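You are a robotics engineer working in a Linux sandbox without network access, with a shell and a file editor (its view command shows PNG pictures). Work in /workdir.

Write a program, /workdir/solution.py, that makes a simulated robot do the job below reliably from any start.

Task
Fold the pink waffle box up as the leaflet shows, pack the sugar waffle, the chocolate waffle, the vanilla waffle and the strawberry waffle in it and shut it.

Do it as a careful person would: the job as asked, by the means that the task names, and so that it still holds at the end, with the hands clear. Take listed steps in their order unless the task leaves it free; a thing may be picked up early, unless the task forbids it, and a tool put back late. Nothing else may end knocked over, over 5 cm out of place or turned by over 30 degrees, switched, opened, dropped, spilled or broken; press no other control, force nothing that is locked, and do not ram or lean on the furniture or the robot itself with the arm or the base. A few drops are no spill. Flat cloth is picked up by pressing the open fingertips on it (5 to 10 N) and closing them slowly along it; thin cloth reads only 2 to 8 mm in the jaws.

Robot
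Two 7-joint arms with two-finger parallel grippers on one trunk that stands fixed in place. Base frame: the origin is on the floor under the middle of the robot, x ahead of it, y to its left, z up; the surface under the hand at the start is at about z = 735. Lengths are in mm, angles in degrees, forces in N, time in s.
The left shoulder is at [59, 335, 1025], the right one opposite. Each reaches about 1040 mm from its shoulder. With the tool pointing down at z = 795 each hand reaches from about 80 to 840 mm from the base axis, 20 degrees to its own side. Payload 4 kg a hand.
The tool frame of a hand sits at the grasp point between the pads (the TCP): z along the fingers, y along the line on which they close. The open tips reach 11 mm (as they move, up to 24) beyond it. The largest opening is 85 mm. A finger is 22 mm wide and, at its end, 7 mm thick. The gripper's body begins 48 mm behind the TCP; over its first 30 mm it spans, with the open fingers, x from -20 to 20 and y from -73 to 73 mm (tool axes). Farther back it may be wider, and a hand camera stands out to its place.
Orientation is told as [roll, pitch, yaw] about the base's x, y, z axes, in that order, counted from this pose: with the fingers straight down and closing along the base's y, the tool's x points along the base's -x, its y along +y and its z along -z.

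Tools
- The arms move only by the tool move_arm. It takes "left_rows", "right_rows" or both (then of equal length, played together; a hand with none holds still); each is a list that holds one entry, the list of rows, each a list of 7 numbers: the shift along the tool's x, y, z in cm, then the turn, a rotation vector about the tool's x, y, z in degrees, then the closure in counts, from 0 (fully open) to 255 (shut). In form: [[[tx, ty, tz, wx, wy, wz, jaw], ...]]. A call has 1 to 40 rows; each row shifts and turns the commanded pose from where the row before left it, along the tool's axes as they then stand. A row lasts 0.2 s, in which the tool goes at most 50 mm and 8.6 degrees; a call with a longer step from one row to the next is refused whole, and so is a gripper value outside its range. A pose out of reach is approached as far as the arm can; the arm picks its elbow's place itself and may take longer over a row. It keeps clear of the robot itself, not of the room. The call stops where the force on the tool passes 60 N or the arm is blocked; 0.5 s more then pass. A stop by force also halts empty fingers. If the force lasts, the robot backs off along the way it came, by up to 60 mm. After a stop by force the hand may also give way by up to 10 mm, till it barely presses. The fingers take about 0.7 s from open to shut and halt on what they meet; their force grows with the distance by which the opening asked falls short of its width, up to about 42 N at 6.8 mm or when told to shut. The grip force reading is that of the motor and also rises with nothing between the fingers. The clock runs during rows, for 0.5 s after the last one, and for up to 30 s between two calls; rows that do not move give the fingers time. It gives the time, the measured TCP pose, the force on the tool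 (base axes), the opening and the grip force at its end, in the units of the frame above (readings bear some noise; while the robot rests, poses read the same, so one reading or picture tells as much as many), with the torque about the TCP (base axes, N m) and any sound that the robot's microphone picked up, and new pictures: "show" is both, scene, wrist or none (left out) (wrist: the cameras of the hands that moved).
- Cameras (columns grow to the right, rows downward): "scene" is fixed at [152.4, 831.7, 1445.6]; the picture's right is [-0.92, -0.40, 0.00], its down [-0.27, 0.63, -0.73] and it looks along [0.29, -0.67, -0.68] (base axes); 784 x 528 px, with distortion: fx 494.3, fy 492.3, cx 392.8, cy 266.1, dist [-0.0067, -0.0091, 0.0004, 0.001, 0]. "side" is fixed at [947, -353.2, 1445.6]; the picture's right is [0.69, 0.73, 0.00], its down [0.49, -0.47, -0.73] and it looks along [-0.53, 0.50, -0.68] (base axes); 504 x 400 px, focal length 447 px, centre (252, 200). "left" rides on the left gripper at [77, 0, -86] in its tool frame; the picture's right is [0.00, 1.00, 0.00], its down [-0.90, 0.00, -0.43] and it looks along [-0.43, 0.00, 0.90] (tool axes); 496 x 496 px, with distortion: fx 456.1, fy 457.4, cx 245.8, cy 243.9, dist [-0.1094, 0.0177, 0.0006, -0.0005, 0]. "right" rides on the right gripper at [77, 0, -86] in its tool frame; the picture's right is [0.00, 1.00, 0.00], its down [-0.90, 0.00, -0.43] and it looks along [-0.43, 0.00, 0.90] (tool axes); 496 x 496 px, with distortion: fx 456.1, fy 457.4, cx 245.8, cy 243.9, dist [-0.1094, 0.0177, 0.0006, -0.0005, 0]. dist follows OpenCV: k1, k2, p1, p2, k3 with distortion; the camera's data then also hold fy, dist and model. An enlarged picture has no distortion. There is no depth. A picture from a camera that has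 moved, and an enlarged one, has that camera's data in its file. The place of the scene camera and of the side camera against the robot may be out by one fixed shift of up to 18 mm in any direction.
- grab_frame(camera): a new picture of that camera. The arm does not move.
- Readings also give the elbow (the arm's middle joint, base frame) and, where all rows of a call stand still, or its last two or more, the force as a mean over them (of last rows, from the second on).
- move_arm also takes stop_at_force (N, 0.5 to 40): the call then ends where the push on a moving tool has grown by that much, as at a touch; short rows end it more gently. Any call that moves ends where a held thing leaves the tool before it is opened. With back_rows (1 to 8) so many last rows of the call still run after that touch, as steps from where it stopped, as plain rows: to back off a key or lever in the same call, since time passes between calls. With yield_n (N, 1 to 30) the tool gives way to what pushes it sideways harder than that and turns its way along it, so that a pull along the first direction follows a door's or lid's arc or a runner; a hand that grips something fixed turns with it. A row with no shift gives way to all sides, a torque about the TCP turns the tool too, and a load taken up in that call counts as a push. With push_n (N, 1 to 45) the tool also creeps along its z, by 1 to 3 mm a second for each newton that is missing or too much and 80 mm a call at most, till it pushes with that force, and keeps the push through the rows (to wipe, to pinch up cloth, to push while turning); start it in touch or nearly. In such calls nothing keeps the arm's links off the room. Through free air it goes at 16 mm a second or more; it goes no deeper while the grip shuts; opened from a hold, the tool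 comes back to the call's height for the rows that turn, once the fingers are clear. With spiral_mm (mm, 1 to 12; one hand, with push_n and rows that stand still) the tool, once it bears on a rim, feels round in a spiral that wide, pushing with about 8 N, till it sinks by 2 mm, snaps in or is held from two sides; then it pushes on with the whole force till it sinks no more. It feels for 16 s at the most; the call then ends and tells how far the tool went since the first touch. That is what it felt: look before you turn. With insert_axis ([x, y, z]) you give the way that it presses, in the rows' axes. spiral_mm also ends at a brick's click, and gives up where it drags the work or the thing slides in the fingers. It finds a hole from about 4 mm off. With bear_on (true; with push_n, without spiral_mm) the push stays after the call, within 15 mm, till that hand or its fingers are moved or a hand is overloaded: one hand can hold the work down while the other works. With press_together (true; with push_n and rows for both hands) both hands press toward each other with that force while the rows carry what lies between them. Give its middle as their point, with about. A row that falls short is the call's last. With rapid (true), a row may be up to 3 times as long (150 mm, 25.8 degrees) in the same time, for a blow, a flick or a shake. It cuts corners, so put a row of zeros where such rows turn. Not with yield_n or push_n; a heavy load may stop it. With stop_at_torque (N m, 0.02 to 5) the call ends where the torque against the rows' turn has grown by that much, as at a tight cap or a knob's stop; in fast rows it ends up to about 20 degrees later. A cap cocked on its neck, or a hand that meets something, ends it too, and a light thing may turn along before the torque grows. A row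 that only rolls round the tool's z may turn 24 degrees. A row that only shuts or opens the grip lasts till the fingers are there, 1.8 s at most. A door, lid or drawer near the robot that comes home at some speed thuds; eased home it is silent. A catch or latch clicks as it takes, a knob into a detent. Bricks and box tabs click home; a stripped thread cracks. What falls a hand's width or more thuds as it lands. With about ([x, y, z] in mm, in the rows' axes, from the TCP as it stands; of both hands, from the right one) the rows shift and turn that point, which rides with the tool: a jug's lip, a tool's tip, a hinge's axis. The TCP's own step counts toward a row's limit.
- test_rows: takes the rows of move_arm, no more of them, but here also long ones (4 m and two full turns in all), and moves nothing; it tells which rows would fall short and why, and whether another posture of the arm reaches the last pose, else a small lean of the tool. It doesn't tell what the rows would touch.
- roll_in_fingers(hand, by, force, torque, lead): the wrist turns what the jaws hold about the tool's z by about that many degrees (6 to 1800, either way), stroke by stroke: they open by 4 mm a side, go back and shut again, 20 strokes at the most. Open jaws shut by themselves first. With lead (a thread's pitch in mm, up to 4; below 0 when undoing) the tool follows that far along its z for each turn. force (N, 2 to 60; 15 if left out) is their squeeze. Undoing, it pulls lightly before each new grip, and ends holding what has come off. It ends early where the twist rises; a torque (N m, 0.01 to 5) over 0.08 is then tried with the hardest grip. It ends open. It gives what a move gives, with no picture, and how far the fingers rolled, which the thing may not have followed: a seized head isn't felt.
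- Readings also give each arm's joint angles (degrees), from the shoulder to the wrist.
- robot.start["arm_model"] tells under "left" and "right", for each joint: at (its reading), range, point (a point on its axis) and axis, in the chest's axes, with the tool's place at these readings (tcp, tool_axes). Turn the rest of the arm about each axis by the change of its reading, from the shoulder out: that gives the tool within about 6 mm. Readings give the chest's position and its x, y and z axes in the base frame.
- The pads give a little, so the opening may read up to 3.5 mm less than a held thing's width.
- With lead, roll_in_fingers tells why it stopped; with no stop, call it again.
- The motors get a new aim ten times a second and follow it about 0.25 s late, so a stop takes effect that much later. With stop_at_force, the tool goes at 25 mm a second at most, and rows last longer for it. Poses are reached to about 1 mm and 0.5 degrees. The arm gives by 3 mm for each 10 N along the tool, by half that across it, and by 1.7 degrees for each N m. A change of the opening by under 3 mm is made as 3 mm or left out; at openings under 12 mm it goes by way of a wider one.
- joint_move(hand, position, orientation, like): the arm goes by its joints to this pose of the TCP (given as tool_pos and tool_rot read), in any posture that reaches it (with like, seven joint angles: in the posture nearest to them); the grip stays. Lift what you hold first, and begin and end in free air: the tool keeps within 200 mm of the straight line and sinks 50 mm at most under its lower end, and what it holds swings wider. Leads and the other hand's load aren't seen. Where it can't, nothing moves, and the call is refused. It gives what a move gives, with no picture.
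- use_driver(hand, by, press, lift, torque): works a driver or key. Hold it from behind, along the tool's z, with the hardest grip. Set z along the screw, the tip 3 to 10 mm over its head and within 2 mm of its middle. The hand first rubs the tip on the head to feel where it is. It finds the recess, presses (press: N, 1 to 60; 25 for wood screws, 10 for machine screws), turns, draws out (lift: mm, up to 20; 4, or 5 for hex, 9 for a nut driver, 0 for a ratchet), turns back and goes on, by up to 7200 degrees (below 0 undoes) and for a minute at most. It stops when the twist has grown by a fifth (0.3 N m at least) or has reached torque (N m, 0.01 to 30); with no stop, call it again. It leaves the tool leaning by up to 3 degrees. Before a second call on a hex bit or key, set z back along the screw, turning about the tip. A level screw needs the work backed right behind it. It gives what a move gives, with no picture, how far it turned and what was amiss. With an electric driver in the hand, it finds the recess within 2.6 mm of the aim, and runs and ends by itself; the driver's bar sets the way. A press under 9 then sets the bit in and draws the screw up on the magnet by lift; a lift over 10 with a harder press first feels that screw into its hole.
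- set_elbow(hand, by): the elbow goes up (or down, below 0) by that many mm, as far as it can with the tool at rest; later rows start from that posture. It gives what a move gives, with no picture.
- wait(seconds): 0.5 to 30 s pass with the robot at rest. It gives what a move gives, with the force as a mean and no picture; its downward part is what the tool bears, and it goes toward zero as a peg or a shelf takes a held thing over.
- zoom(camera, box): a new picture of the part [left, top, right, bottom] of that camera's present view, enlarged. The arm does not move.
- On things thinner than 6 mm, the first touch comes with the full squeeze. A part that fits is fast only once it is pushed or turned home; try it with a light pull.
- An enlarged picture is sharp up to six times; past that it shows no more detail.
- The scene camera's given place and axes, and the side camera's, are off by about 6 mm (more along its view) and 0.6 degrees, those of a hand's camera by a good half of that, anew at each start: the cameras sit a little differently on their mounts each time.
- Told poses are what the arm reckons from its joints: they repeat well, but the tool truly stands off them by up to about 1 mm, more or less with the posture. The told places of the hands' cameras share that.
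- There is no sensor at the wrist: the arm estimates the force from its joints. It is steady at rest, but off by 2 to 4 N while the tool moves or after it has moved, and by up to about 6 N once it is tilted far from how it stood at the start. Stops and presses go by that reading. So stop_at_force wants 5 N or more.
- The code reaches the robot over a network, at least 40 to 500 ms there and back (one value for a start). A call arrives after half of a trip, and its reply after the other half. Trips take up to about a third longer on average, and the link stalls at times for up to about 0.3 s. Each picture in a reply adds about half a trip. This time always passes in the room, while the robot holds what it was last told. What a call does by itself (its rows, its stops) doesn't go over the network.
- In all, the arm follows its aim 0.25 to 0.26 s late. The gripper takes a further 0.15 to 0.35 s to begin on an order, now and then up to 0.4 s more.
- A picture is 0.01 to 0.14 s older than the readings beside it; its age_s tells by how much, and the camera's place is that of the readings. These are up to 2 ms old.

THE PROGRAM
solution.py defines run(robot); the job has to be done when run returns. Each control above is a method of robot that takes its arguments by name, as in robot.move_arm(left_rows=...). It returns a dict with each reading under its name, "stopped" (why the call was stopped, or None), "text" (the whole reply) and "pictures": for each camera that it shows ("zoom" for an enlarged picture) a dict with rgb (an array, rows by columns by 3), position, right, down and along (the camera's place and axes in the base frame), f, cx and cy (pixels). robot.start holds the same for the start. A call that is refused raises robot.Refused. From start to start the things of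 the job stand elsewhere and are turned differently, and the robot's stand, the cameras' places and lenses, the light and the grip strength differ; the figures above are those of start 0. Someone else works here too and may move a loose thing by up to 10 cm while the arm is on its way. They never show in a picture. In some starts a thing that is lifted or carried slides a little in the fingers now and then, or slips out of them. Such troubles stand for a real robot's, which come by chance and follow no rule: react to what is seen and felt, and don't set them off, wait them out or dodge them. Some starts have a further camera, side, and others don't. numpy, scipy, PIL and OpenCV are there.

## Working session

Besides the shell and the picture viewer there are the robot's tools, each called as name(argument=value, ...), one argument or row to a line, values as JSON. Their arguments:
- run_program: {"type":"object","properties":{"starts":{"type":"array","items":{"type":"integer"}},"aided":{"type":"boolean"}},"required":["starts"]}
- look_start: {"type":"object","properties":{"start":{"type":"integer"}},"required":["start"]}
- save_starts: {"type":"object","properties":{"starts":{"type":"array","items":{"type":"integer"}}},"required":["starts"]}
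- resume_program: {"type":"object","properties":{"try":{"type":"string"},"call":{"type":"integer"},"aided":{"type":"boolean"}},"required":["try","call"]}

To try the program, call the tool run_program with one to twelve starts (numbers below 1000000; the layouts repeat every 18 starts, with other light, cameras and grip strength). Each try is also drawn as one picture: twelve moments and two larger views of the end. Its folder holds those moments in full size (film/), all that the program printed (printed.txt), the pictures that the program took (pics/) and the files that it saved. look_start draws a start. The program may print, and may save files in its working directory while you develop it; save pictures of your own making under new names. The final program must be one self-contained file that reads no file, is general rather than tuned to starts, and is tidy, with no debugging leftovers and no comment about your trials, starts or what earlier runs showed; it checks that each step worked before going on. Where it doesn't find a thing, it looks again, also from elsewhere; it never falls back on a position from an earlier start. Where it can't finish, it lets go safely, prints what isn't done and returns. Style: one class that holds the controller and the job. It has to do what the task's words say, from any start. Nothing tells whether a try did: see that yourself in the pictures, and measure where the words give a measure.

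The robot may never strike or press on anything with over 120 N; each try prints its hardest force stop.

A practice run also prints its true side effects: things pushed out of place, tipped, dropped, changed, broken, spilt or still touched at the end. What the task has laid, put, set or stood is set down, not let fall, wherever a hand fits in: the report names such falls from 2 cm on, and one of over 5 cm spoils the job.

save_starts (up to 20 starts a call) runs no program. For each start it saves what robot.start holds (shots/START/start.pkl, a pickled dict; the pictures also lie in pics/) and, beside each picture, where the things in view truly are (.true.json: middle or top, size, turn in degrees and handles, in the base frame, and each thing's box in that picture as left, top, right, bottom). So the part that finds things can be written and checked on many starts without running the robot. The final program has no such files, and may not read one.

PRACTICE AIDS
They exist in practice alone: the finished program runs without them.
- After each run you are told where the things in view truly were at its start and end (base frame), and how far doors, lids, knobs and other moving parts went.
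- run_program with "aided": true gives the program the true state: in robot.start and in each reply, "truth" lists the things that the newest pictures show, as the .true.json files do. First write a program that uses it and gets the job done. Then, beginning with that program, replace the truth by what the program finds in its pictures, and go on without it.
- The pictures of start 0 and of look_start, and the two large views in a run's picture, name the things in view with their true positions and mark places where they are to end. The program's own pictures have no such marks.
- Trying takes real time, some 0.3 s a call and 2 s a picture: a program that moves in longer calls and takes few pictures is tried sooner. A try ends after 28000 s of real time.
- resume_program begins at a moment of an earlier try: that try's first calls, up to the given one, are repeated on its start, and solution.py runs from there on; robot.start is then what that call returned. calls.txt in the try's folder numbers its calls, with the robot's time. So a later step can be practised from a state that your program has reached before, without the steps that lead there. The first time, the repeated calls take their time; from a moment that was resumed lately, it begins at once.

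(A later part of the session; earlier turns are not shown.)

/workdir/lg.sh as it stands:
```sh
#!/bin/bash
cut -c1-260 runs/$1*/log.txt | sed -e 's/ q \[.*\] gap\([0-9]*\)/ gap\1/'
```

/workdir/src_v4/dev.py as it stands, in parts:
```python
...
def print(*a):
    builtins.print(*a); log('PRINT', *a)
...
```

```bash
cd /workdir && cat > gr2.py <<'E'
import glob,re,sys
for f in sorted(glob.glob('runs/*/texts.txt')):
    if int(f[5:8])<37: continue
    B=[]
    for blk in open(f).read().split('### ')[1:]:
        head,*rest=blk.split('\n'); n,name=head.split()
        d=dict(l.split(': ',1) for l in rest if ': ' in l)
        if 'right_width' in d: B.append((int(n),name,float(d['right_width']),float(d['right_gripper_force']),d['right_wrist_force'],d['right_tool_pos'],d['right_tool_rot'],float(d['clock']),float(d['left_gripper_force'])))
    gmax=max([max(b[3],b[8]) for b in B],default=0)
    for a,b,c in zip(B,B[1:],B[2:]):
        if 54<a[2]<58 and a[3]<0.5 and 30<b[2]<53 and c[1]=='wait':
            odd=b[3]>6.5 or c[3]>6.5 or abs(b[2]-c[2])>1
            if odd or len(sys.argv)>1: print(f[5:-10],b[0],f'gmax{gmax:.0f}',f'{a[2]} -> {b[2]}/{b[3]} -> {c[2]}/{c[3]}',a[4],b[4],c[4],b[5],b[6],f'dt{b[7]-a[7]:.1f}','*'*odd)
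E
python3 gr2.py; echo; python3 gr2.py all | wc -l;  python3 gr2.py all | grep -E '^0(56|60)' | cut -c1-170
```

```text
042_start108 314 gmax14 55.9 -> 43.9/13.8 -> 48.0/5.2 [1.6, 1.8, -0.4] [0.4, 1.1, 3.7] [1.0, 1.3, 0.4] [493.3, -230.0, 769.7] [0.0, 0.3, -37.1] dt1.2 *
043_start108 333 gmax21 55.9 -> 51.6/1.0 -> 49.2/2.8 [0.9, 1.4, 0.7] [-0.2, 1.6, 0.0] [-0.8, 1.2, 0.2] [493.5, -230.3, 767.9] [-0.1, 0.3, -37.1] dt2.0 *
043_start108 338 gmax21 55.6 -> 48.4/5.8 -> 49.9/5.0 [-1.0, 1.1, 0.1] [0.0, 1.1, 0.2] [-0.5, 1.2, -0.2] [494.0, -230.1, 768.2] [-0.1, 0.2, -37.0] dt2.2 *
043_start108 358 gmax21 54.8 -> 46.8/21.1 -> 48.4/5.5 [0.5, 0.0, 1.1] [0.2, -0.1, 1.4] [1.5, -0.3, 0.8] [493.8, -229.9, 768.7] [-0.2, 0.2, -36.9] dt1.2 *
044_start110 330 gmax28 56.0 -> 45.2/16.4 -> 50.4/2.5 [0.6, 0.9, 1.7] [0.7, 1.1, 1.6] [-0.1, 0.5, 1.4] [416.6, -189.7, 769.5] [0.1, 0.3, -27.5] dt1.2 *
044_start112 353 gmax18 56.4 -> 46.9/14.0 -> 49.3/4.6 [1.5, -1.7, 0.3] [1.2, -1.2, 3.1] [2.1, -1.1, 1.9] [365.9, -339.6, 769.0] [0.2, 0.2, 16.0] dt1.3 *
044_start112 379 gmax18 56.4 -> 47.9/17.0 -> 50.3/3.7 [2.0, -0.4, 2.1] [1.8, -0.4, 6.0] [1.6, -1.4, 2.2] [345.4, -266.6, 769.9] [0.3, 0.1, 20.2] dt1.3 *
044_start118 320 gmax32 56.0 -> 48.5/15.9 -> 50.8/2.5 [-1.9, 0.4, 0.3] [-2.4, -0.1, 1.3] [-0.4, 0.7, 1.0] [490.2, -57.1, 769.3] [0.0, 0.1, -74.3] dt1.2 *
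046_start1013 376 gmax15 56.0 -> 50.0/7.8 -> 53.5/6.4 [0.0, -0.4, 0.3] [-0.4, -0.7, 4.8] [1.8, -0.2, 0.1] [307.2, -206.5, 770.1] [-0.1, 0.1, -123.8] dt1.8 *
047_start1013 351 gmax16 56.3 -> 47.2/7.0 -> 46.5/8.6 [-0.4, 0.1, 0.8] [0.0, 0.9, 3.1] [-0.6, 0.9, 4.0] [367.7, -252.2, 765.4] [-0.1, 0.0, -127.3] dt1.0 *
047_start1013 375 gmax16 56.3 -> 44.8/12.2 -> 43.0/16.1 [0.8, 0.5, 1.1] [1.5, 0.4, 3.6] [0.9, 0.3, 2.3] [308.2, -205.9, 765.1] [0.0, 0.1, -123.4] dt1.2 *
048_start1015 368 gmax13 56.3 -> 51.1/2.2 -> 46.4/12.8 [1.0, -0.4, -1.9] [0.8, -0.3, -1.3] [1.2, -0.8, 1.8] [655.4, -16.2, 765.1] [-0.1, 0.1, -1.3] dt1.3 *
049_start1013 375 gmax5 56.3 -> 49.7/5.0 -> 47.9/0.1 [-0.4, 1.1, 0.9] [-0.5, 0.1, 4.4] [0.6, -0.2, 0.5] [308.3, -207.5, 766.0] [0.0, -0.3, -123.2] dt1.2 *
056_start2018 436 gmax20 56.4 -> 44.0/14.0 -> 48.4/2.9 [0.1, 0.6, -1.0] [-0.1, 0.4, 2.4] [-0.4, 1.5, -0.4] [518.9, -231.3, 765.5] [0.0, 0.1, -21.1] dt1.6 *
060_start2025 399 gmax22 55.9 -> 46.0/19.1 -> 48.3/4.4 [0.5, 0.1, 1.2] [0.0, -0.3, 6.3] [-0.1, 0.4, 1.2] [350.8, -142.9, 765.6] [-0.1, 0.0, -27.7] dt1.1 *
060_start2026 357 gmax44 56.4 -> 41.5/14.3 -> 48.4/1.1 [0.7, 0.6, 0.4] [0.2, 0.2, 4.1] [-0.4, 0.7, 0.0] [415.7, -76.1, 766.4] [0.2, -0.1, -78.6] dt1.7 *
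060_start2027 323 gmax19 56.1 -> 47.1/19.3 -> 50.8/11.1 [0.0, 0.1, 1.2] [0.2, 0.1, 1.8] [1.0, -0.2, -1.1] [405.3, -248.5, 764.6] [0.1, -0.2, -104.9] dt1.2 *
060_start2027 382 gmax19 56.4 -> 45.3/14.9 -> 50.5/9.8 [0.7, -1.3, 1.8] [0.6, -1.1, 1.6] [0.4, -0.4, 2.4] [371.0, -358.5, 765.4] [-0.1, 0.1, -108.4] dt1.4 *

181
056_start2016 322 gmax37 56.3 -> 49.3/3.3 -> 49.3/3.9 [0.7, 0.7, -0.8] [1.0, 1.0, 1.1] [1.3, 1.0, 1.1] [493.4, -230.5, 762.8] [0.3, 0.0, -38.0] dt1.2 
056_start2016 345 gmax37 56.1 -> 49.3/3.5 -> 49.3/3.5 [-0.6, 1.5, -2.7] [-0.4, 1.8, -0.9] [0.2, 1.9, -0.4] [542.1, -172.3, 762.9] [0.5, 0.0, -42.2] dt1.2 
056_start2016 368 gmax37 56.3 -> 49.3/3.4 -> 49.5/3.9 [0.4, 1.1, -1.2] [0.4, 1.5, 0.4] [0.8, 1.8, 0.9] [405.7, -156.6, 762.6] [0.2, 0.1, -40.7] dt1.2 
056_start2016 391 gmax37 56.1 -> 49.3/3.6 -> 49.3/3.6 [0.4, 0.4, -0.6] [0.4, 0.7, 1.2] [0.8, 0.7, 1.4] [453.7, -99.3, 762.7] [0.3, 0.1, -36.8] dt1.2 
056_start2017 322 gmax31 56.0 -> 49.2/3.4 -> 49.2/3.4 [0.0, 0.4, 0.0] [0.0, 0.6, 1.7] [0.2, 0.6, 1.9] [392.6, -152.8, 765.6] [-0.1, -0.1, -44.9] dt1.3 
056_start2017 345 gmax31 56.0 -> 49.2/3.2 -> 49.2/3.4 [0.1, 1.3, -0.1] [0.1, 1.3, 1.5] [0.4, 1.5, 1.7] [337.9, -205.3, 765.2] [-0.2, -0.1, -49.6] dt1.3 
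056_start2017 368 gmax31 56.0 -> 49.2/3.4 -> 49.2/3.8 [-0.2, 0.8, -0.1] [0.0, 0.8, 1.6] [0.4, 0.9, 1.8] [471.1, -235.8, 765.2] [0.0, -0.2, -47.7] dt1.7 
056_start2017 391 gmax31 56.0 -> 49.2/3.6 -> 49.2/3.8 [-0.1, 0.2, -0.4] [0.4, 0.4, 0.8] [0.7, 0.5, 1.1] [416.1, -287.6, 764.7] [-0.2, -0.1, -44.0] dt1.2 
056_start2018 367 gmax20 56.4 -> 47.2/5.2 -> 47.2/5.1 [0.3, -0.3, -0.1] [0.3, -0.2, 2.2] [0.7, 0.3, 2.1] [444.7, -115.7, 766.4] [0.0, 0.1, -22.0] dt1.2 
056_start2018 390 gmax20 56.0 -> 47.2/5.0 -> 47.6/5.1 [-1.0, 0.3, -0.3] [-0.8, -0.1, 1.5] [-0.6, 0.1, 2.0] [414.8, -185.8, 765.7] [0.3, 0.2, -27.6] dt1.2 
056_start2018 413 gmax20 56.0 -> 48.8/3.9 -> 48.8/3.5 [0.4, 1.3, -1.2] [0.1, 1.5, 1.2] [0.2, 1.4, 1.3] [549.7, -162.4, 765.6] [-0.3, 0.0, -25.1] dt1.7 
056_start2018 436 gmax20 56.4 -> 44.0/14.0 -> 48.4/2.9 [0.1, 0.6, -1.0] [-0.1, 0.4, 2.4] [-0.4, 1.5, -0.4] [518.9, -231.3, 765.5] [0.0, 0.1, -21.1] dt1.6 *
056_start2018 439 gmax20 56.4 -> 48.0/3.8 -> 48.0/3.5 [-0.3, 1.6, -1.1] [-1.0, 2.3, 1.4] [-0.9, 2.2, 1.5] [518.5, -232.1, 765.5] [0.0, 0.1, -21.1] dt2.0 
056_start2019 337 gmax24 56.2 -> 49.8/3.0 -> 49.8/3.3 [0.7, 0.2, -0.4] [0.6, 0.2, 1.3] [0.9, 0.3, 1.5] [345.2, -11.4, 764.2] [0.0, 0.1, -5.6] dt1.3 
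056_start2019 380 gmax24 56.2 -> 49.8/3.0 -> 49.8/3.0 [1.6, -2.7, 1.1] [1.4, -2.3, 2.3] [1.6, -2.0, 2.5] [331.2, -31.7, 764.4] [0.1, 0.0, -9.4] dt1.3 
056_start2019 403 gmax24 56.2 -> 49.8/2.9 -> 49.8/2.7 [1.9, -0.7, 0.8] [2.0, -0.9, 2.2] [2.3, -0.6, 2.3] [456.3, -27.2, 765.0] [0.1, -0.3, -8.5] dt1.3 
056_start2019 426 gmax24 56.2 -> 49.8/3.1 -> 49.8/3.0 [1.6, -0.1, 0.4] [1.6, -0.1, 1.7] [1.8, 0.0, 1.9] [445.9, -104.0, 765.1] [0.1, -0.1, -4.6] dt1.2 
056_start2020 321 gmax32 56.1 -> 49.1/3.1 -> 49.1/3.1 [-0.1, 0.1, 1.7] [1.0, 0.3, 2.9] [1.4, 0.4, 3.1] [474.1, -310.6, 764.9] [-0.1, 0.2, 18.3] dt1.2 
056_start2020 344 gmax32 56.5 -> 49.1/2.9 -> 49.6/3.4 [-0.2, 0.4, 1.5] [-0.2, 0.0, 3.3] [0.0, 0.2, 3.5] [453.3, -236.4, 765.0] [0.1, 0.1, 14.2] dt1.0 
056_start2020 367 gmax32 56.5 -> 49.1/2.9 -> 49.1/2.8 [-1.8, 0.1, 0.1] [-1.8, -0.4, 1.9] [-1.5, -0.4, 2.1] [364.3, -340.0, 764.9] [0.1, 0.2, 16.1] dt1.2 
056_start2020 390 gmax32 56.1 -> 49.1/3.2 -> 49.1/4.0 [-1.3, -0.2, 0.8] [-0.7, -0.7, 2.0] [-0.5, -0.9, 2.0] [343.9, -268.1, 764.5] [0.0, 0.1, 19.8] dt1.2 
056_start2021 351 gmax28 56.4 -> 49.6/3.1 -> 49.6/3.8 [1.0, 1.7, 1.6] [0.6, 1.0, 3.7] [0.6, 1.1, 3.6] [435.8, -159.7, 766.4] [-0.1, 0.1, -124.5] dt1.2 
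056_start2021 374 gmax28 56.4 -> 49.6/2.7 -> 49.6/3.0 [-0.4, 1.9, 2.2] [0.1, 2.0, 3.7] [0.3, 2.3, 3.8] [375.3, -114.5, 765.3] [-0.1, -0.1, -129.1] dt1.4 
056_start2021 397 gmax28 56.4 -> 49.3/2.7 -> 49.6/3.0 [0.8, 0.7, 2.0] [0.8, 0.8, 2.5] [0.8, 0.7, 2.5] [368.3, -252.1, 764.9] [0.1, 0.0, -127.4] dt1.2 
056_start2021 420 gmax28 56.4 -> 49.3/3.2 -> 49.6/3.5 [0.2, 1.3, 0.7] [0.5, 1.3, 2.3] [0.6, 1.4, 2.4] [307.4, -206.6, 765.4] [-0.1, 0.0, -123.3] dt1.2 
056_start2022 323 gmax26 56.0 -> 49.3/3.5 -> 49.3/3.1 [0.1, -0.5, 0.5] [0.2, -0.9, 2.2] [0.5, -0.8, 2.6] [551.6, -71.5, 764.2] [0.3, 0.2, -67.5] dt1.6 
056_start2022 351 gmax26 56.0 -> 47.7/2.6 -> 47.7/2.7 [-0.4, -0.4, -0.8] [-0.3, -0.4, -0.2] [-0.4, -0.5, 0.0] [478.0, -98.9, 764.3] [-0.1, -0.3, -72.4] dt1.7 
056_start2022 374 gmax26 56.3 -> 49.6/2.8 -> 49.6/3.7 [-0.5, 0.7, -0.8] [-0.1, 1.1, 1.3] [0.1, 1.1, 1.6] [589.8, -178.5, 764.7] [0.0, 0.0, -70.6] dt1.6 
056_start2022 397 gmax26 56.3 -> 49.6/3.6 -> 49.6/3.4 [0.6, -1.2, 0.2] [1.0, -0.9, 1.8] [1.3, -0.8, 2.1] [518.7, -204.9, 764.4] [-0.1, -0.2, -66.6] dt1.6 
056_start2023 319 gmax22 56.0 -> 49.1/2.8 -> 49.1/3.2 [-0.7, 0.5, 2.4] [-0.7, 0.5, 3.8] [-0.6, 0.6, 4.1] [413.2, -138.5, 766.0] [-0.3, -0.2, -15.3] dt1.2 
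056_start2023 365 gmax22 56.4 -> 48.4/3.6 -> 48.4/2.8 [-0.7, 0.5, 1.1] [-0.7, 0.4, 1.5] [-1.0, 0.3, 1.2] [522.9, -172.8, 767.0] [-0.3, 0.0, -18.1] dt2.1 
056_start2023 388 gmax22 56.0 -> 47.6/4.1 -> 47.6/4.4 [-2.5, 0.9, 0.2] [-2.9, 0.7, 1.3] [-3.1, 0.9, 1.5] [499.5, -245.5, 766.8] [0.0, 0.0, -14.3] dt1.2 
056_start2024 319 gmax23 56.0 -> 47.1/5.2 -> 47.1/4.5 [0.2, 0.0, 1.9] [0.2, 0.4, 3.0] [0.4, 0.4, 3.0] [494.9, -219.3, 765.4] [0.0, 0.2, -43.2] dt1.3 
056_start2024 342 gmax23 56.0 -> 49.2/3.1 -> 49.2/4.0 [-0.2, -1.0, 1.0] [0.2, -0.9, 2.2] [0.7, -0.5, 2.4] [547.0, -166.2, 765.1] [0.0, 0.2, -47.8] dt1.3 
056_start2024 365 gmax23 56.0 -> 49.2/2.9 -> 49.2/3.3 [-1.3, -1.4, 1.2] [-0.9, -1.0, 2.6] [-0.7, -0.9, 2.8] [412.0, -140.4, 765.5] [-0.3, 0.0, -45.3] dt1.3 
056_start2024 388 gmax23 56.0 -> 49.2/3.2 -> 49.2/2.9 [0.7, 0.8, 0.8] [0.2, 0.6, 3.4] [0.3, 0.9, 3.5] [465.2, -87.4, 764.9] [-0.1, 0.1, -42.0] dt2.1 
056_start2024 416 gmax23 56.4 -> 47.1/5.2 -> 47.1/4.8 [1.2, 1.2, 0.3] [1.0, 0.9, 2.8] [0.9, 1.0, 2.9] [469.5, -84.5, 766.3] [0.1, -0.1, -41.6] dt2.3 
060_start2025 353 gmax22 55.9 -> 47.1/6.1 -> 47.1/5.9 [0.6, -0.6, 0.5] [0.1, -0.7, 3.0] [0.3, -0.8, 3.2] [453.8, -193.6, 765.5] [0.2, 0.0, -24.0] dt1.1 
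060_start2025 376 gmax22 56.4 -> 47.6/4.5 -> 47.6/5.1 [0.8, -0.1, 0.2] [1.0, -0.2, 1.1] [1.0, -0.1, 1.4] [486.5, -126.3, 765.1] [0.0, 0.0, -29.2] dt1.4 
060_start2025 399 gmax22 55.9 -> 46.0/19.1 -> 48.3/4.4 [0.5, 0.1, 1.2] [0.0, -0.3, 6.3] [-0.1, 0.4, 1.2] [350.8, -142.9, 765.6] [-0.1, 0.0, -27.7] dt1.1 *
060_start2025 434 gmax22 55.9 -> 46.7/4.2 -> 46.7/4.0 [1.6, -0.2, -0.6] [1.6, -0.2, 1.3] [1.8, 0.2, 1.2] [384.3, -73.8, 764.7] [0.0, -0.2, -23.5] dt1.1 
060_start2026 334 gmax44 55.5 -> 48.7/3.2 -> 48.7/3.9 [0.6, -1.2, 0.7] [1.5, -0.7, 1.6] [1.7, -0.5, 1.9] [490.2, -58.1, 765.6] [0.1, 0.2, -73.9] dt1.6 
060_start2026 357 gmax44 56.4 -> 41.5/14.3 -> 48.4/1.1 [0.7, 0.6, 0.4] [0.2, 0.2, 4.1] [-0.4, 0.7, 0.0] [415.7, -76.1, 766.4] [0.2, -0.1, -78.6] dt1.7 *
060_start2026 360 gmax44 56.4 -> 48.4/1.2 -> 48.7/0.5 [-0.5, 0.5, 0.4] [-0.3, 0.6, 1.0] [-0.3, 0.8, 1.1] [415.8, -76.1, 765.4] [0.2, -0.1, -78.6] dt1.6 
060_start2026 363 gmax44 56.4 -> 48.0/1.5 -> 48.0/1.7 [-0.5, 0.7, 0.6] [-0.4, 1.0, 1.1] [-0.1, 0.9, 1.3] [415.9, -76.1, 765.7] [0.2, -0.1, -78.6] dt1.7 
060_start2026 366 gmax44 56.1 -> 47.7/1.4 -> 47.7/2.1 [0.7, 0.9, -0.5] [0.8, 1.1, 0.4] [1.0, 1.0, 0.6] [415.3, -76.2, 766.0] [0.3, -0.1, -78.6] dt1.6 
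060_start2026 369 gmax44 56.4 -> 45.6/3.1 -> 45.6/3.3 [0.7, 1.4, -0.1] [1.1, 1.7, 0.7] [1.2, 1.9, 1.1] [415.2, -76.0, 765.7] [0.3, -0.1, -78.6] dt1.9 
060_start2026 392 gmax44 56.4 -> 48.0/3.4 -> 48.0/3.4 [-1.7, -0.4, 0.1] [-1.4, -0.3, 0.1] [-1.4, -0.4, 0.1] [516.0, -167.9, 766.3] [0.2, 0.1, -77.8] dt1.6 
060_start2026 415 gmax44 56.4 -> 48.0/3.8 -> 48.0/3.7 [-0.7, 0.5, -0.6] [-0.5, 0.3, -0.3] [-0.7, 0.3, 0.0] [443.5, -185.8, 765.9] [0.1, 0.1, -73.5] dt1.5 
060_start2027 323 gmax19 56.1 -> 47.1/19.3 -> 50.8/11.1 [0.0, 0.1, 1.2] [0.2, 0.1, 1.8] [1.0, -0.2, -1.1] [405.3, -248.5, 764.6] [0.1, -0.2, -104.9] dt1.2 *
060_start2027 326 gmax19 56.4 -> 49.9/3.9 -> 49.9/3.1 [0.4, 0.7, 0.0] [0.4, 0.5, 1.8] [0.8, 0.5, 2.0] [405.8, -248.7, 764.4] [0.0, -0.3, -104.9] dt1.2 
060_start2027 382 gmax19 56.4 -> 45.3/14.9 -> 50.5/9.8 [0.7, -1.3, 1.8] [0.6, -1.1, 1.6] [0.4, -0.4, 2.4] [371.0, -358.5, 765.4] [-0.1, 0.1, -108.4] dt1.4 *
060_start2028 318 gmax19 56.4 -> 49.6/3.2 -> 49.6/2.7 [-0.1, -0.4, -0.5] [0.1, 0.0, -0.1] [0.3, 0.2, 0.3] [505.0, -125.7, 764.0] [0.1, 0.2, -105.8] dt1.2 
060_start2028 341 gmax19 56.4 -> 49.6/2.8 -> 50.0/2.8 [-0.8, 1.0, -1.2] [-0.2, 0.7, 0.5] [0.0, 0.9, 0.8] [432.5, -103.2, 763.6] [-0.2, 0.2, -110.5] dt1.2 
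060_start2028 364 gmax19 56.4 -> 49.6/3.1 -> 50.0/3.0 [-0.5, -0.4, 0.0] [-0.9, 0.3, -0.8] [-0.7, 0.4, -0.8] [470.2, -234.7, 763.5] [0.1, 0.0, -108.6] dt1.2 
060_start2028 387 gmax19 56.4 -> 49.6/3.0 -> 49.6/2.3 [0.4, 1.0, -0.2] [0.2, 0.2, 0.2] [0.3, 0.2, 0.1] [398.2, -211.7, 762.7] [-0.1, 0.0, -104.5] dt1.2 
060_start2029 342 gmax16 56.0 -> 50.0/3.7 -> 50.0/3.3 [1.6, 0.5, 0.7] [1.7, 0.6, 2.6] [1.9, 0.8, 2.8] [517.4, -168.8, 765.1] [-0.1, 0.1, -71.7] dt1.5 
060_start2029 365 gmax16 56.4 -> 50.0/3.2 -> 50.0/3.4 [0.5, 0.9, -1.2] [0.4, 0.8, 0.9] [0.5, 1.0, 1.1] [404.2, -90.5, 765.3] [-0.1, 0.1, -70.1] dt1.3 
060_start2029 388 gmax16 56.0 -> 49.6/3.4 -> 50.0/4.1 [0.9, 0.9, 0.0] [0.7, -0.1, 1.4] [0.6, -0.1, 1.3] [475.7, -62.7, 764.4] [-0.1, -0.1, -66.3] dt1.5 
060_start2030 335 gmax27 56.3 -> 49.3/2.3 -> 49.6/2.7 [0.0, 0.7, 0.2] [0.2, 0.9, 1.8] [0.4, 0.7, 2.1] [481.4, -136.4, 766.3] [0.0, -0.1, -110.0] dt1.3 
060_start2030 358 gmax27 56.3 -> 49.3/2.7 -> 49.6/2.6 [-1.1, -0.7, 1.1] [-0.6, -0.5, 2.4] [-0.4, -0.4, 2.7] [410.0, -108.5, 765.7] [-0.1, -0.3, -115.3] dt1.3 
060_start2030 381 gmax27 56.3 -> 49.3/3.2 -> 49.3/2.5 [-1.1, -0.5, 0.0] [-1.3, -0.3, 1.4] [-0.9, -0.2, 1.7] [438.1, -242.1, 766.1] [-0.1, -0.1, -112.7] dt1.2 
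060_start2030 404 gmax27 56.0 -> 49.3/3.0 -> 49.3/2.9 [0.3, 0.4, -0.5] [0.1, 0.5, 0.9] [0.3, 0.4, 1.3] [367.8, -213.6, 766.4] [-0.1, -0.4, -108.9] dt1.2 
060_start2031 317 gmax23 56.2 -> 49.8/4.4 -> 50.2/3.6 [-0.7, 0.2, -0.1] [-0.7, 0.5, 1.5] [-0.5, 0.5, 1.6] [404.9, -233.5, 765.0] [-0.2, 0.1, -65.6] dt1.2 
060_start2031 340 gmax23 56.2 -> 49.8/3.9 -> 50.2/3.8 [-0.7, -0.3, -0.1] [-1.1, -0.5, 1.8] [-1.0, -0.4, 2.0] [334.5, -264.2, 765.5] [0.1, 0.1, -69.6] dt1.2 
060_start2031 363 gmax23 56.2 -> 49.8/3.3 -> 50.2/3.9 [-0.4, 0.7, 1.5] [0.2, 0.7, 3.3] [0.4, 0.6, 3.7] [449.2, -339.7, 764.7] [-0.1, 0.0, -68.4] dt1.2 
060_start2031 386 gmax23 56.2 -> 49.8/3.3 -> 50.2/3.8 [0.2, -1.4, -0.3] [0.1, -1.2, 1.0] [0.3, -1.2, 1.0] [378.2, -369.0, 764.8] [-0.1, 0.1, -63.9] dt1.2 
060_start2032 318 gmax32 55.9 -> 49.1/2.8 -> 49.1/3.4 [-1.1, -0.2, -0.6] [-0.8, 0.0, 1.5] [-0.6, 0.4, 1.8] [414.8, -138.6, 766.0] [0.0, 0.2, 14.1] dt1.3 
060_start2032 341 gmax32 56.4 -> 49.1/2.9 -> 49.7/3.4 [0.2, -0.5, 1.1] [0.2, -0.4, 2.5] [0.5, -0.2, 2.6] [429.3, -213.5, 765.9] [-0.3, 0.2, 8.2] dt1.4 
060_start2032 364 gmax32 55.9 -> 49.1/3.1 -> 49.1/3.9 [0.2, 0.3, 0.9] [0.2, 0.7, 2.7] [0.7, 1.0, 3.1] [525.6, -117.2, 765.7] [-0.3, 0.0, 11.0] dt1.4 
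060_start2032 387 gmax32 55.9 -> 49.1/3.2 -> 49.1/3.2 [-0.4, 0.3, 0.3] [-0.3, 0.4, 2.1] [0.1, 0.7, 2.6] [540.5, -191.5, 765.6] [-0.1, 0.4, 14.7] dt1.4 
060_start2033 335 gmax36 56.3 -> 49.3/2.7 -> 49.3/3.1 [-0.6, -1.2, -1.1] [-0.4, -1.1, 1.5] [-0.2, -1.1, 1.4] [415.5, -273.2, 766.4] [-0.1, -0.2, -31.8] dt1.6 
060_start2033 358 gmax36 56.0 -> 49.3/3.6 -> 49.3/3.2 [-0.9, -0.9, -1.5] [-1.3, -1.1, -0.1] [-1.1, -1.1, 0.0] [456.2, -210.5, 766.0] [0.0, -0.1, -36.5] dt1.5 
060_start2033 381 gmax36 56.0 -> 48.8/3.4 -> 49.3/2.9 [0.1, -0.8, -1.1] [0.4, -0.9, 0.6] [0.5, -0.6, 0.9] [319.2, -210.9, 765.7] [0.0, -0.2, -34.4] dt1.5 
060_start2033 404 gmax36 56.3 -> 49.3/2.6 -> 49.3/3.3 [-2.6, -0.7, -2.4] [-2.5, -0.6, 0.0] [-2.3, -0.2, 0.2] [360.5, -147.7, 765.5] [0.0, -0.3, -30.2] dt1.7 
```

```bash
cd /workdir && cat exp_g.py; ./lg.sh 043_start108 | grep '^#' | sed -e 's/lag \[[^]]*\]//' | cut -c1-130 | head -70; ./lg.sh 060_start2027 | awk '/STEP packing/,/STEP lid/' | grep '^#' | sed -e 's/lag \[[^]]*\]//' | cut -c1-130 | sed -n 1,60p
```

```text
def script(j):
    j.now = 'packing'; T = j.robot.truth
    def bite(fl):
        j.robot.grab_frame(camera=RIGHT); t = T[fl + ' waffle']
        return t['centre'][2] + 10 - (j.pose(RIGHT)[0][2] - tip_reach(50.0))
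    for fl, opening, b in (('sugar', 48.0, 15.0), ('chocolate', 46.0, 15.0), ('vanilla', 43.0, 15.0), ('strawberry', 38.0, 15.0)):
        pose, top = j.seek_waffle(fl, [])
        grasp = lambda tips, dy=0: j.tip_at(np.array([pose[0], pose[1] + dy, TABLE + tips]), attitude(-45 + wrap(pose[2] + 45, 180)), 50.0)
        j.travel(RIGHT, *grasp(top + 45.0), 64.0, height=70.0)
        pose, _ = j.waffle_near(pose, top, 25.0)
        j.move(RIGHT, [grasp(top + 8.0)])
        j.move(RIGHT, [grasp(top - b)], step=4.0, stop_at_force=8.0)
        j.move(RIGHT, [(*j.aim[RIGHT], 56.0)])
        j.move(RIGHT, [(*j.aim[RIGHT], opening)])
        for _ in range(3):
            j.rest(0.5); log('   REST', j.reading['right_width'], j.reading['right_gripper_force'])
        j.carrying = True
        j.move(RIGHT, [grasp(45.0)], step=20.0); log('BITE', fl, opening, bite(fl))
        for k in range(4):
            ok = j.move(RIGHT, [grasp(45.0, 30), grasp(45.0, -30), grasp(45.0)], step=8.0); log('BITE', fl, opening, bite(fl))
        j.move(RIGHT, [grasp(top - b)], step=4.0, stop_at_force=8.0)
        j.move(RIGHT, [(*j.aim[RIGHT], 62.0)]); j.carrying = False
        j.shift(RIGHT, 70 * UP)
    j.look_down(j.tray, 150.0)
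#312 536s r tip [   4.5 -335.9   14.7]  att [-37   0   0] F [-0.   1.2  0.3] w55.9 g0.1 gap610 
#313 538s r tip [   4.6 -335.7   13.8]  att [-37   0   0] F [0.2 1.6 0.2] w55.9 g1.2 gap610 STOP stopped in row 1 (right hand): th
#316 542s r tip [   4.7 -335.5   17.3]  att [-37   0   0] F [0.8 1.8 0.2] w68.4 g0.2 gap610 
#317 543s r tip [   4.7 -335.5   14.4]  att [-37   0   0] F [0.8 1.7 0.2] w56.4 g0.1 gap610 
#318 544s r tip [   4.8 -335.6   13.3]  att [-37   0   0] F [1.1 1.9 2.1] w47.2 g5.3 gap609 
#321 548s r tip [   4.6 -335.5   16.9]  att [-37   0   0] F [ 0.5  1.3 -0.3] w68.0 g0.1 gap609 
#322 549s r tip [   4.7 -335.6   14.1]  att [-37   0   0] F [ 0.5  1.3 -0.4] w55.9 g0.1 gap609 
#323 550s r tip [   4.8 -335.7   13.1]  att [-37   0   0] F [0.3 1.3 1.5] w47.2 g5.4 gap609 
#326 554s r tip [   4.6 -335.3   16.5]  att [-37   0   0] F [ 1.6  0.7 -0.1] w67.6 g0.1 gap610 
#327 555s r tip [   4.7 -335.3   13.7]  att [-37   0   0] F [ 1.6  0.7 -0.1] w55.6 g0.1 gap609 
#328 557s r tip [   4.9 -335.2   12.8]  att [-37   0   0] F [1.6 0.7 1.4] w47.2 g5.4 gap609 
#331 560s r tip [   4.4 -335.5   17. ]  att [-37   0   0] F [0.9 1.4 0.7] w68.0 g0.1 gap609 
#332 562s r tip [   4.5 -335.5   14.2]  att [-37   0   0] F [0.9 1.4 0.7] w55.9 g0.2 gap609 
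#333 564s r tip [   4.7 -335.8   12.8]  att [-37   0   0] F [-0.2  1.6  0. ] w51.6 g1.0 gap609 STOP stopped in row 1 (right hand):
#336 567s r tip [   4.8 -335.7   16.8]  att [-37   0   0] F [-0.9  1.1  0.1] w67.6 g0.0 gap610 
#337 569s r tip [   4.8 -335.7   13.9]  att [-37   0   0] F [-1.   1.1  0.1] w55.6 g0.0 gap610 
#338 571s r tip [   5.2 -335.6   12.5]  att [-37   0   0] F [-0.   1.1  0.2] w48.4 g5.8 gap609 STOP stopped in row 1 (right hand):
#341 574s r tip [   4.8 -335.7   17.2]  att [-37   0   0] F [ 0.3  1.5 -0.7] w68.4 g0.2 gap610 
#342 576s r tip [   4.8 -335.7   13.9]  att [-37   0   0] F [ 0.3  1.5 -0.7] w54.4 g0.1 gap610 
#343 577s r tip [   4.6 -335.6   13.5]  att [-37   0   0] F [0.4 1.6 0.8] w49.2 g3.2 gap609 
#346 580s r tip [   4.6 -335.5   16.6]  att [-37   0   0] F [1.4 1.3 0. ] w68.0 g0.1 gap609 
#347 582s r tip [   4.7 -335.5   13.4]  att [-37   0   0] F [1.3 1.3 0. ] w54.0 g0.1 gap609 
#348 583s r tip [   4.7 -335.4   12.7]  att [-37   0   0] F [1.5 1.2 1.6] w46.8 g5.3 gap609 
#351 587s r tip [   4.8 -335.5   16.5]  att [-37   0   0] F [1.3 0.6 0.6] w68.8 g0.2 gap610 
#352 588s r tip [   4.7 -335.7   13.9]  att [-37   0   0] F [ 0.5  0.1 -0.7] w53.5 g0.8 gap609 
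#353 590s r tip [   5.  -335.7   13. ]  att [-37   0   0] F [1.3 1.3 0.8] w48.0 g4.1 gap609 
#356 594s r tip [   4.7 -335.5   16.7]  att [-37   0   0] F [0.4 0.  1.1] w68.8 g0.0 gap610 
#357 595s r tip [   4.8 -335.6   13.4]  att [-37   0   0] F [0.5 0.  1.1] w54.8 g0.0 gap610 
#358 597s r tip [   5.  -335.5   12.8]  att [-37   0   0] F [ 0.2 -0.1  1.4] w46.8 g21.1 gap609 
#361 600s r tip [   5.  -335.3   17.1]  att [-37   0   0] F [ 1.1  0.8 -0.3] w68.0 g0.1 gap609 
#362 602s r tip [   4.9 -335.3   13.8]  att [-37   0   0] F [ 1.1  0.8 -0.3] w54.0 g0.2 gap609 
#363 603s r tip [   4.9 -335.3   13.2]  att [-37   0   0] F [1.2 0.8 1.8] w47.5 g5.4 gap609 
#366 607s r tip [   4.8 -335.4   16.7]  att [-37   0   0] F [ 0.8  0.9 -0.3] w68.4 g0.2 gap609 
#367 608s r tip [   4.8 -335.4   13.5]  att [-37   0   0] F [ 0.9  0.8 -0.3] w54.4 g0.0 gap609 
#368 610s r tip [   5.  -335.2   12.8]  att [-37   0   0] F [1.6 0.6 0.8] w47.5 g4.8 gap608 
#371 614s r tip [   5.  -335.2   17.3]  att [-37   0   0] F [ 1.3  0.6 -0.6] w68.4 g0.1 gap608 
#372 615s r tip [   5.  -335.3   14.2]  att [-37   0   0] F [ 1.2  0.6 -0.7] w55.2 g0.1 gap608 
#373 617s r tip [   4.3 -335.7   12.7]  att [-37   0   0] F [ 0.3  1.3 -1.2] w51.6 g0.9 gap610 STOP stopped in row 1 (right hand):
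#374 619s r tip [   4.5 -335.6   12.6]  att [-36   0   0] F [0.2 0.9 0. ] w49.6 g8.2 gap609 STOP stopped in row 1 (right hand): th
#377 623s r tip [   4.4 -335.4   16. ]  att [-36   0   0] F [ 1.   1.3 -0.3] w67.6 g0.1 gap609 
#378 624s r tip [   4.4 -335.4   13. ]  att [-36   0   0] F [ 1.   1.3 -0.3] w54.8 g0.1 gap609 
#379 625s r tip [   4.4 -335.4   12.6]  att [-36   0   0] F [ 1.1  1.4 -0.1] w51.1 g1.0 gap609 
#380 627s r tip [   4.4 -335.3   12.3]  att [-36   0   0] F [0.3 0.7 0.5] w48.8 g6.3 gap608 STOP stopped in row 1 (right hand): th
#383 631s r tip [   4.2 -335.3   16.8]  att [-36   0   0] F [1.  0.9 0. ] w68.8 g0.3 gap608 
#384 632s r tip [   4.1 -335.4   13.3]  att [-36   0   0] F [1. 1. 0.] w54.8 g0.1 gap608 
#385 633s r tip [   4.1 -335.3   12.9]  att [-36   0   0] F [0.9 1.  0.7] w51.1 g1.2 gap608 
#386 635s r tip [   4.2 -335.2   12.6]  att [-36   0   0] F [ 0.3  0.9 -0.6] w49.2 g8.0 gap608 STOP stopped in row 1 (right hand):
#389 639s r tip [   3.8 -335.1   16.9]  att [-36   0   0] F [ 0.1  1.1 -1.8] w68.4 g0.0 gap608 
#390 640s r tip [   3.8 -335.1   13.9]  att [-36   0   0] F [ 0.2  1.2 -1.8] w55.6 g0.0 gap608 
#391 641s r tip [   3.8 -335.    13.1]  att [-36   0   0] F [ 0.1  1.  -1. ] w50.9 g2.3 gap608 
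#392 644s r tip [   3.9 -334.9   12.6]  att [-36   0   0] F [ 0.5 -0.2 -1. ] w49.2 g6.5 gap608 STOP stopped in row 1 (right hand):
#395 647s r tip [   3.7 -334.7   16.4]  att [-36   0   0] F [ 1.   0.4 -0.1] w68.4 g0.0 gap606 
#396 648s r tip [   3.7 -334.7   13.3]  att [-36   0   0] F [ 1.   0.3 -0.3] w55.6 g0.1 gap606 
#397 650s r tip [   4.  -334.5   13.4]  att [-36   0   0] F [ 1.1  0.4 -0.8] w52.4 g0.7 gap606 STOP stopped in row 1 (right hand):
#398 653s r tip [   4.1 -334.4   12.7]  att [-36   0   0] F [0.1 1.4 0.6] w48.4 g5.6 gap606 STOP stopped in row 1 (right hand): th
#401 656s r tip [   4.1 -334.2   17. ]  att [-36   0   0] F [ 1.   1.1 -1.6] w68.0 g0.1 gap606 
#402 658s r tip [   4.1 -334.2   13.9]  att [-36   0   0] F [ 1.   1.  -1.6] w55.2 g0.1 gap606 
#403 659s r tip [   4.1 -334.2   13.4]  att [-36   0   0] F [ 0.9  1.  -1. ] w50.9 g1.9 gap606 
#404 661s r tip [   4.  -334.2   12.9]  att [-36   0   0] F [-0.   1.4  0.3] w52.0 g0.0 gap606 STOP stopped in row 1 (right hand):
#407 664s r tip [   4.4 -334.2   16.1]  att [-36   0   0] F [-0.   0.9 -0.3] w68.8 g0.0 gap606 
#408 666s r tip [   4.4 -334.2   13.3]  att [-36   0   0] F [ 0.1  0.8 -0.3] w56.9 g0.0 gap606 
#409 667s r tip [   4.2 -334.4   12.3]  att [-36   0   0] F [-0.   0.9  1.4] w48.8 g4.4 gap606 
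#412 671s r tip [   4.1 -334.4   16.7]  att [-36   0   0] F [ 0.1  0.9 -0.1] w68.8 g0.1 gap606 
#413 672s r tip [   4.2 -334.4   13.9]  att [-36   0   0] F [-0.   0.8 -0.2] w56.9 g0.1 gap606 
#414 674s r tip [   4.4 -334.2   12.3]  att [-36   0   0] F [-0.1  0.8 -0.4] w50.9 g1.8 gap606 STOP stopped in row 1 (right hand):
#417 678s r tip [   4.3 -334.2   16.3]  att [-36   0   0] F [-0.   0.9  0. ] w68.4 g0.1 gap606 
#418 679s r tip [   4.3 -334.2   13.4]  att [-36   0   0] F [-0.1  0.9  0. ] w56.4 g0.1 gap606 
#419 680s r tip [   4.4 -334.1   12.6]  att [-36   0   0] F [-0.  1.  1.] w50.4 g1.9 gap606 
#422 683s r tip [   4.3 -334.1   16.6]  att [-36   0   0] F [-0.   0.9 -0.1] w68.4 g0.2 gap606 
#423 685s r tip [   4.4 -334.1   13.7]  att [-36   0   0] F [-0.   0.9  0. ] w56.4 g0.1 gap606 
#313 554s r tip [  0.7 -24.7 180.5]  att [-90   0 -25] F [-0.9 -0.8  0.2] w85.2 g0.1 gap349 
#315 558s r tip [-136.1 -367.2  220.6]  att [-90   0 -25] F [-1.1 -1.6 -0.3] w85.2 g0.1 gap670 
#317 561s r tip [ -83.1 -297.7   71.5]  att [-105    0    0] F [-1.1  0.2  2.2] w63.9 g0.1 gap575 
#319 562s r tip [ -84.8 -298.3   33.9]  att [-105    0    0] F [-0.4  0.1  2. ] w63.9 g0.1 gap575 
#321 565s r tip [ -84.6 -297.4   11.1]  att [-105    0    0] F [-0.5  0.2  1.1] w63.9 g0.1 gap574 
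#322 566s r tip [ -84.6 -297.4    9.2]  att [-105    0    0] F [0.  0.1 1.2] w56.1 g0.1 gap574 
#323 567s r tip [ -84.6 -297.4    8.7]  att [-105    0    0] F [0.2 0.1 1.8] w47.1 g19.3 gap574 
#325 570s r tip [ -84.3 -297.5    9.7]  att [-105    0    0] F [0.4 0.7 0. ] w56.4 g0.0 gap574 
#326 571s r tip [ -84.2 -297.6    9. ]  att [-105    0    0] F [0.4 0.5 1.8] w49.9 g3.9 gap574 
#328 573s r tip [ -84.8 -296.9   70.2]  att [-105    0    0] F [-1.   0.1  0.4] w49.9 g2.6 gap574 
#329 577s r tip [48.8 40.7 69.7]  att [0 0 0] F [-0.4  0.   0.2] w49.9 g3.1 gap236 
#335 580s r tip [48.6 39.9 27.7]  att [ 0  0 -3] F [-0.3  1.3  0.4] w49.9 g3.0 gap253 
#336 582s r tip [48.4 40.3  9.1]  att [ 0  0 -3] F [1.  0.2 3.7] w49.9 g3.3 gap253 
#337 583s r tip [48.4 40.2  9.3]  att [ 0  0 -3] F [ 0.5 -0.5  2.3] w57.7 g0.0 gap253 
#338 584s r tip [48.3 36.2 79.5]  att [ 0  0 -3] F [-1.1  0.9  1.1] w57.7 g0.0 gap254 
#339 587s r tip [  1.2 -25.5 180. ]  att [-90   0 -25] F [-0.4 -0.8 -0.2] w85.2 g0.2 gap349 
#341 591s r tip [-135.2 -368.6  220.5]  att [-90   0 -25] F [-0.9 -0.4  0. ] w85.2 g0.0 gap670 
#343 594s r tip [-154.7 -274.3   71.5]  att [-110    0    0] F [-1.  -1.   0.8] w64.5 g0.1 gap566 
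#345 595s r tip [-156.4 -275.2   34.9]  att [-110    0    0] F [-1.5  0.4  2.2] w64.5 g0.1 gap568 
#347 597s r tip [-156.5 -275.7   11.5]  att [-110    0    0] F [ 0.7 -1.8  1.3] w64.5 g0.1 gap568 
#348 598s r tip [-156.5 -275.7    9.6]  att [-110    0    0] F [ 0.8 -1.8  1.2] w56.4 g0.1 gap568 
#349 600s r tip [-156.5 -275.6    8.7]  att [-110    0    0] F [ 1.3 -0.9  1.8] w52.4 g1.8 gap568 STOP stopped in row 1 (right han
#350 602s r tip [-158.1 -275.6    9.1]  att [-110    0    0] F [1.2 0.4 0.9] w50.8 g10.3 gap569 STOP stopped in row 1 (right hand)
#351 603s r tip [-157.2 -275.6    9.7]  att [-110    0    0] F [0.2 0.3 1. ] w52.7 g1.3 gap568 STOP stopped in row 1 (right hand):
#352 605s r tip [-157.  -275.6    8.7]  att [-110    0    0] F [0.7 0.5 1.1] w49.9 g0.0 gap568 
#354 607s r tip [-157.8 -275.4   10. ]  att [-110    0    0] F [1.3 1.7 1.5] w55.5 g0.1 gap569 
#355 610s r tip [-157.8 -275.4    9.7]  att [-110    0    0] F [0.  1.1 1.7] w52.1 g2.2 gap569 STOP stopped in row 1 (right hand):
#356 611s r tip [-157.6 -275.9    9.1]  att [-110    0    0] F [-1.5  1.6  0.7] w52.1 g8.2 gap570 STOP stopped in row 1 (right han
#357 612s r tip [-157.7 -275.9    9.4]  att [-110    0    0] F [-1.3  1.3  2.1] w51.1 g4.9 gap569 STOP stopped in row 1 (right han
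#358 614s r tip [-158.  -275.9   10.5]  att [-110    0    0] F [-1.9  0.6  0.9] w58.3 g0.1 gap569 STOP stopped in row 1 (right han
#359 614s r tip [-158.  -275.8    9.2]  att [-110    0    0] F [-2.   0.6  1.9] w49.9 g3.8 gap569 
#361 617s r tip [-157.4 -275.8   70.8]  att [-110    0    0] F [-2.4 -0.8 -1.3] w49.6 g3.2 gap570 
#362 621s r tip [-47.7  40.1  69.8]  att [0 0 0] F [-0.6 -0.6  0.1] w49.6 g2.5 gap237 
#368 624s r tip [-46.3  39.7  28.7]  att [ 0  0 -3] F [-1.6 -0.9  0.5] w49.6 g3.1 gap251 
#369 626s r tip [-45.6  40.    9.2]  att [ 0  0 -3] F [ 0.1 -1.7  2.7] w49.9 g3.8 gap252 
#370 627s r tip [-46.   40.   10.4]  att [ 0  0 -3] F [ 0.5 -1.6  1.1] w58.9 g0.2 gap252 
#371 628s r tip [-46.   35.6  79.7]  att [ 0  0 -3] F [-2.  -0.7  0.8] w58.9 g0.1 gap253 
#372 631s r tip [ -0.2 -25.8 181.1]  att [-90   0 -25] F [-1.4 -0.9  0.4] w85.2 g0.0 gap349 
#374 635s r tip [-137.6 -368.7  220.1]  att [-90   0 -25] F [-0.5 -1.8 -0.5] w85.2 g0.0 gap670 
#376 637s r tip [-118.1 -407.1   72.5]  att [-109    0    0] F [-0.1  0.2  1.8] w64.5 g0.1 gap668 
#378 638s r tip [-119.9 -407.4   35.6]  att [-109    0    0] F [-0.1 -1.8  0.4] w64.5 g0.0 gap669 
#380 641s r tip [-119.6 -407.7   11.8]  att [-109    0    0] F [ 0.8 -1.1  1.8] w64.5 g0.0 gap670 
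#381 642s r tip [-119.6 -407.7   10. ]  att [-109    0    0] F [ 0.7 -1.3  1.8] w56.4 g0.1 gap670 
#382 644s r tip [-119.4 -407.4    9.2]  att [-109    0    0] F [ 0.6 -1.1  1.6] w45.3 g14.9 gap670 
#384 646s r tip [-119.3 -407.5   10. ]  att [-109    0    0] F [ 0.5 -0.2  1.5] w56.1 g0.1 gap670 
#385 648s r tip [-119.3 -407.5    8.7]  att [-109    0    0] F [-0.4 -0.4  2. ] w49.9 g6.9 gap670 STOP stopped in row 1 (right han
#386 650s r tip [-119.4 -407.5   10.7]  att [-109    0    0] F [-1.2  0.3  1.3] w58.3 g0.0 gap670 STOP stopped in row 1 (right han
#387 650s r tip [-119.5 -407.3    9.5]  att [-109    0    0] F [-1.2  0.   2.3] w49.9 g3.1 gap670 
#389 653s r tip [-119.7 -407.3   70. ]  att [-109    0    0] F [-1.7 -0.4  0.6] w49.9 g3.1 gap668 
#390 657s r tip [ 46.9 -26.4  69.3]  att [0 0 0] F [ 1.4 -2.4 -0.2] w49.9 g2.6 gap302 
#396 660s r tip [ 49.7 -26.8  29. ]  att [0 0 6] F [0.7 1.3 1. ] w49.9 g3.0 gap269 
#397 661s r tip [ 50.4 -26.7  10.4]  att [0 0 6] F [0.2 1.  5. ] w49.9 g4.1 gap270 
#398 663s r tip [ 50.1 -26.9  11. ]  att [0 0 6] F [0.1 0.9 3.2] w57.7 g0.1 gap270 
#399 664s r tip [ 49.4 -19.   81. ]  att [0 0 6] F [0.4 0.5 1.9] w57.7 g0.0 gap266 
#400 667s r tip [  0.1 -25.3 179.8]  att [-90   0 -25] F [-0.4 -0.1  0.5] w85.2 g0.2 gap350 
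#402 671s r tip [-136.2 -368.4  219.5]  att [-90   0 -25] F [-1.4  0.2 -0.8] w85.2 g0.1 gap670 
#404 673s r tip [-189.  -384.6   71.3]  att [-104    0    0] F [0.5 1.2 2.3] w64.5 g0.0 gap669 
#406 675s r tip [-190.4 -385.1   34.1]  att [-104    0    0] F [-1.6 -0.8  1.9] w64.5 g0.1 gap670 
#408 677s r tip [-190.4 -385.    11.2]  att [-105    0    0] F [-0.5 -0.6  2.6] w64.5 g0.0 gap670 
#409 679s r tip [-190.4 -385.     9.4]  att [-105    0    0] F [-0.4 -0.6  2.2] w56.4 g0.0 gap670 
```

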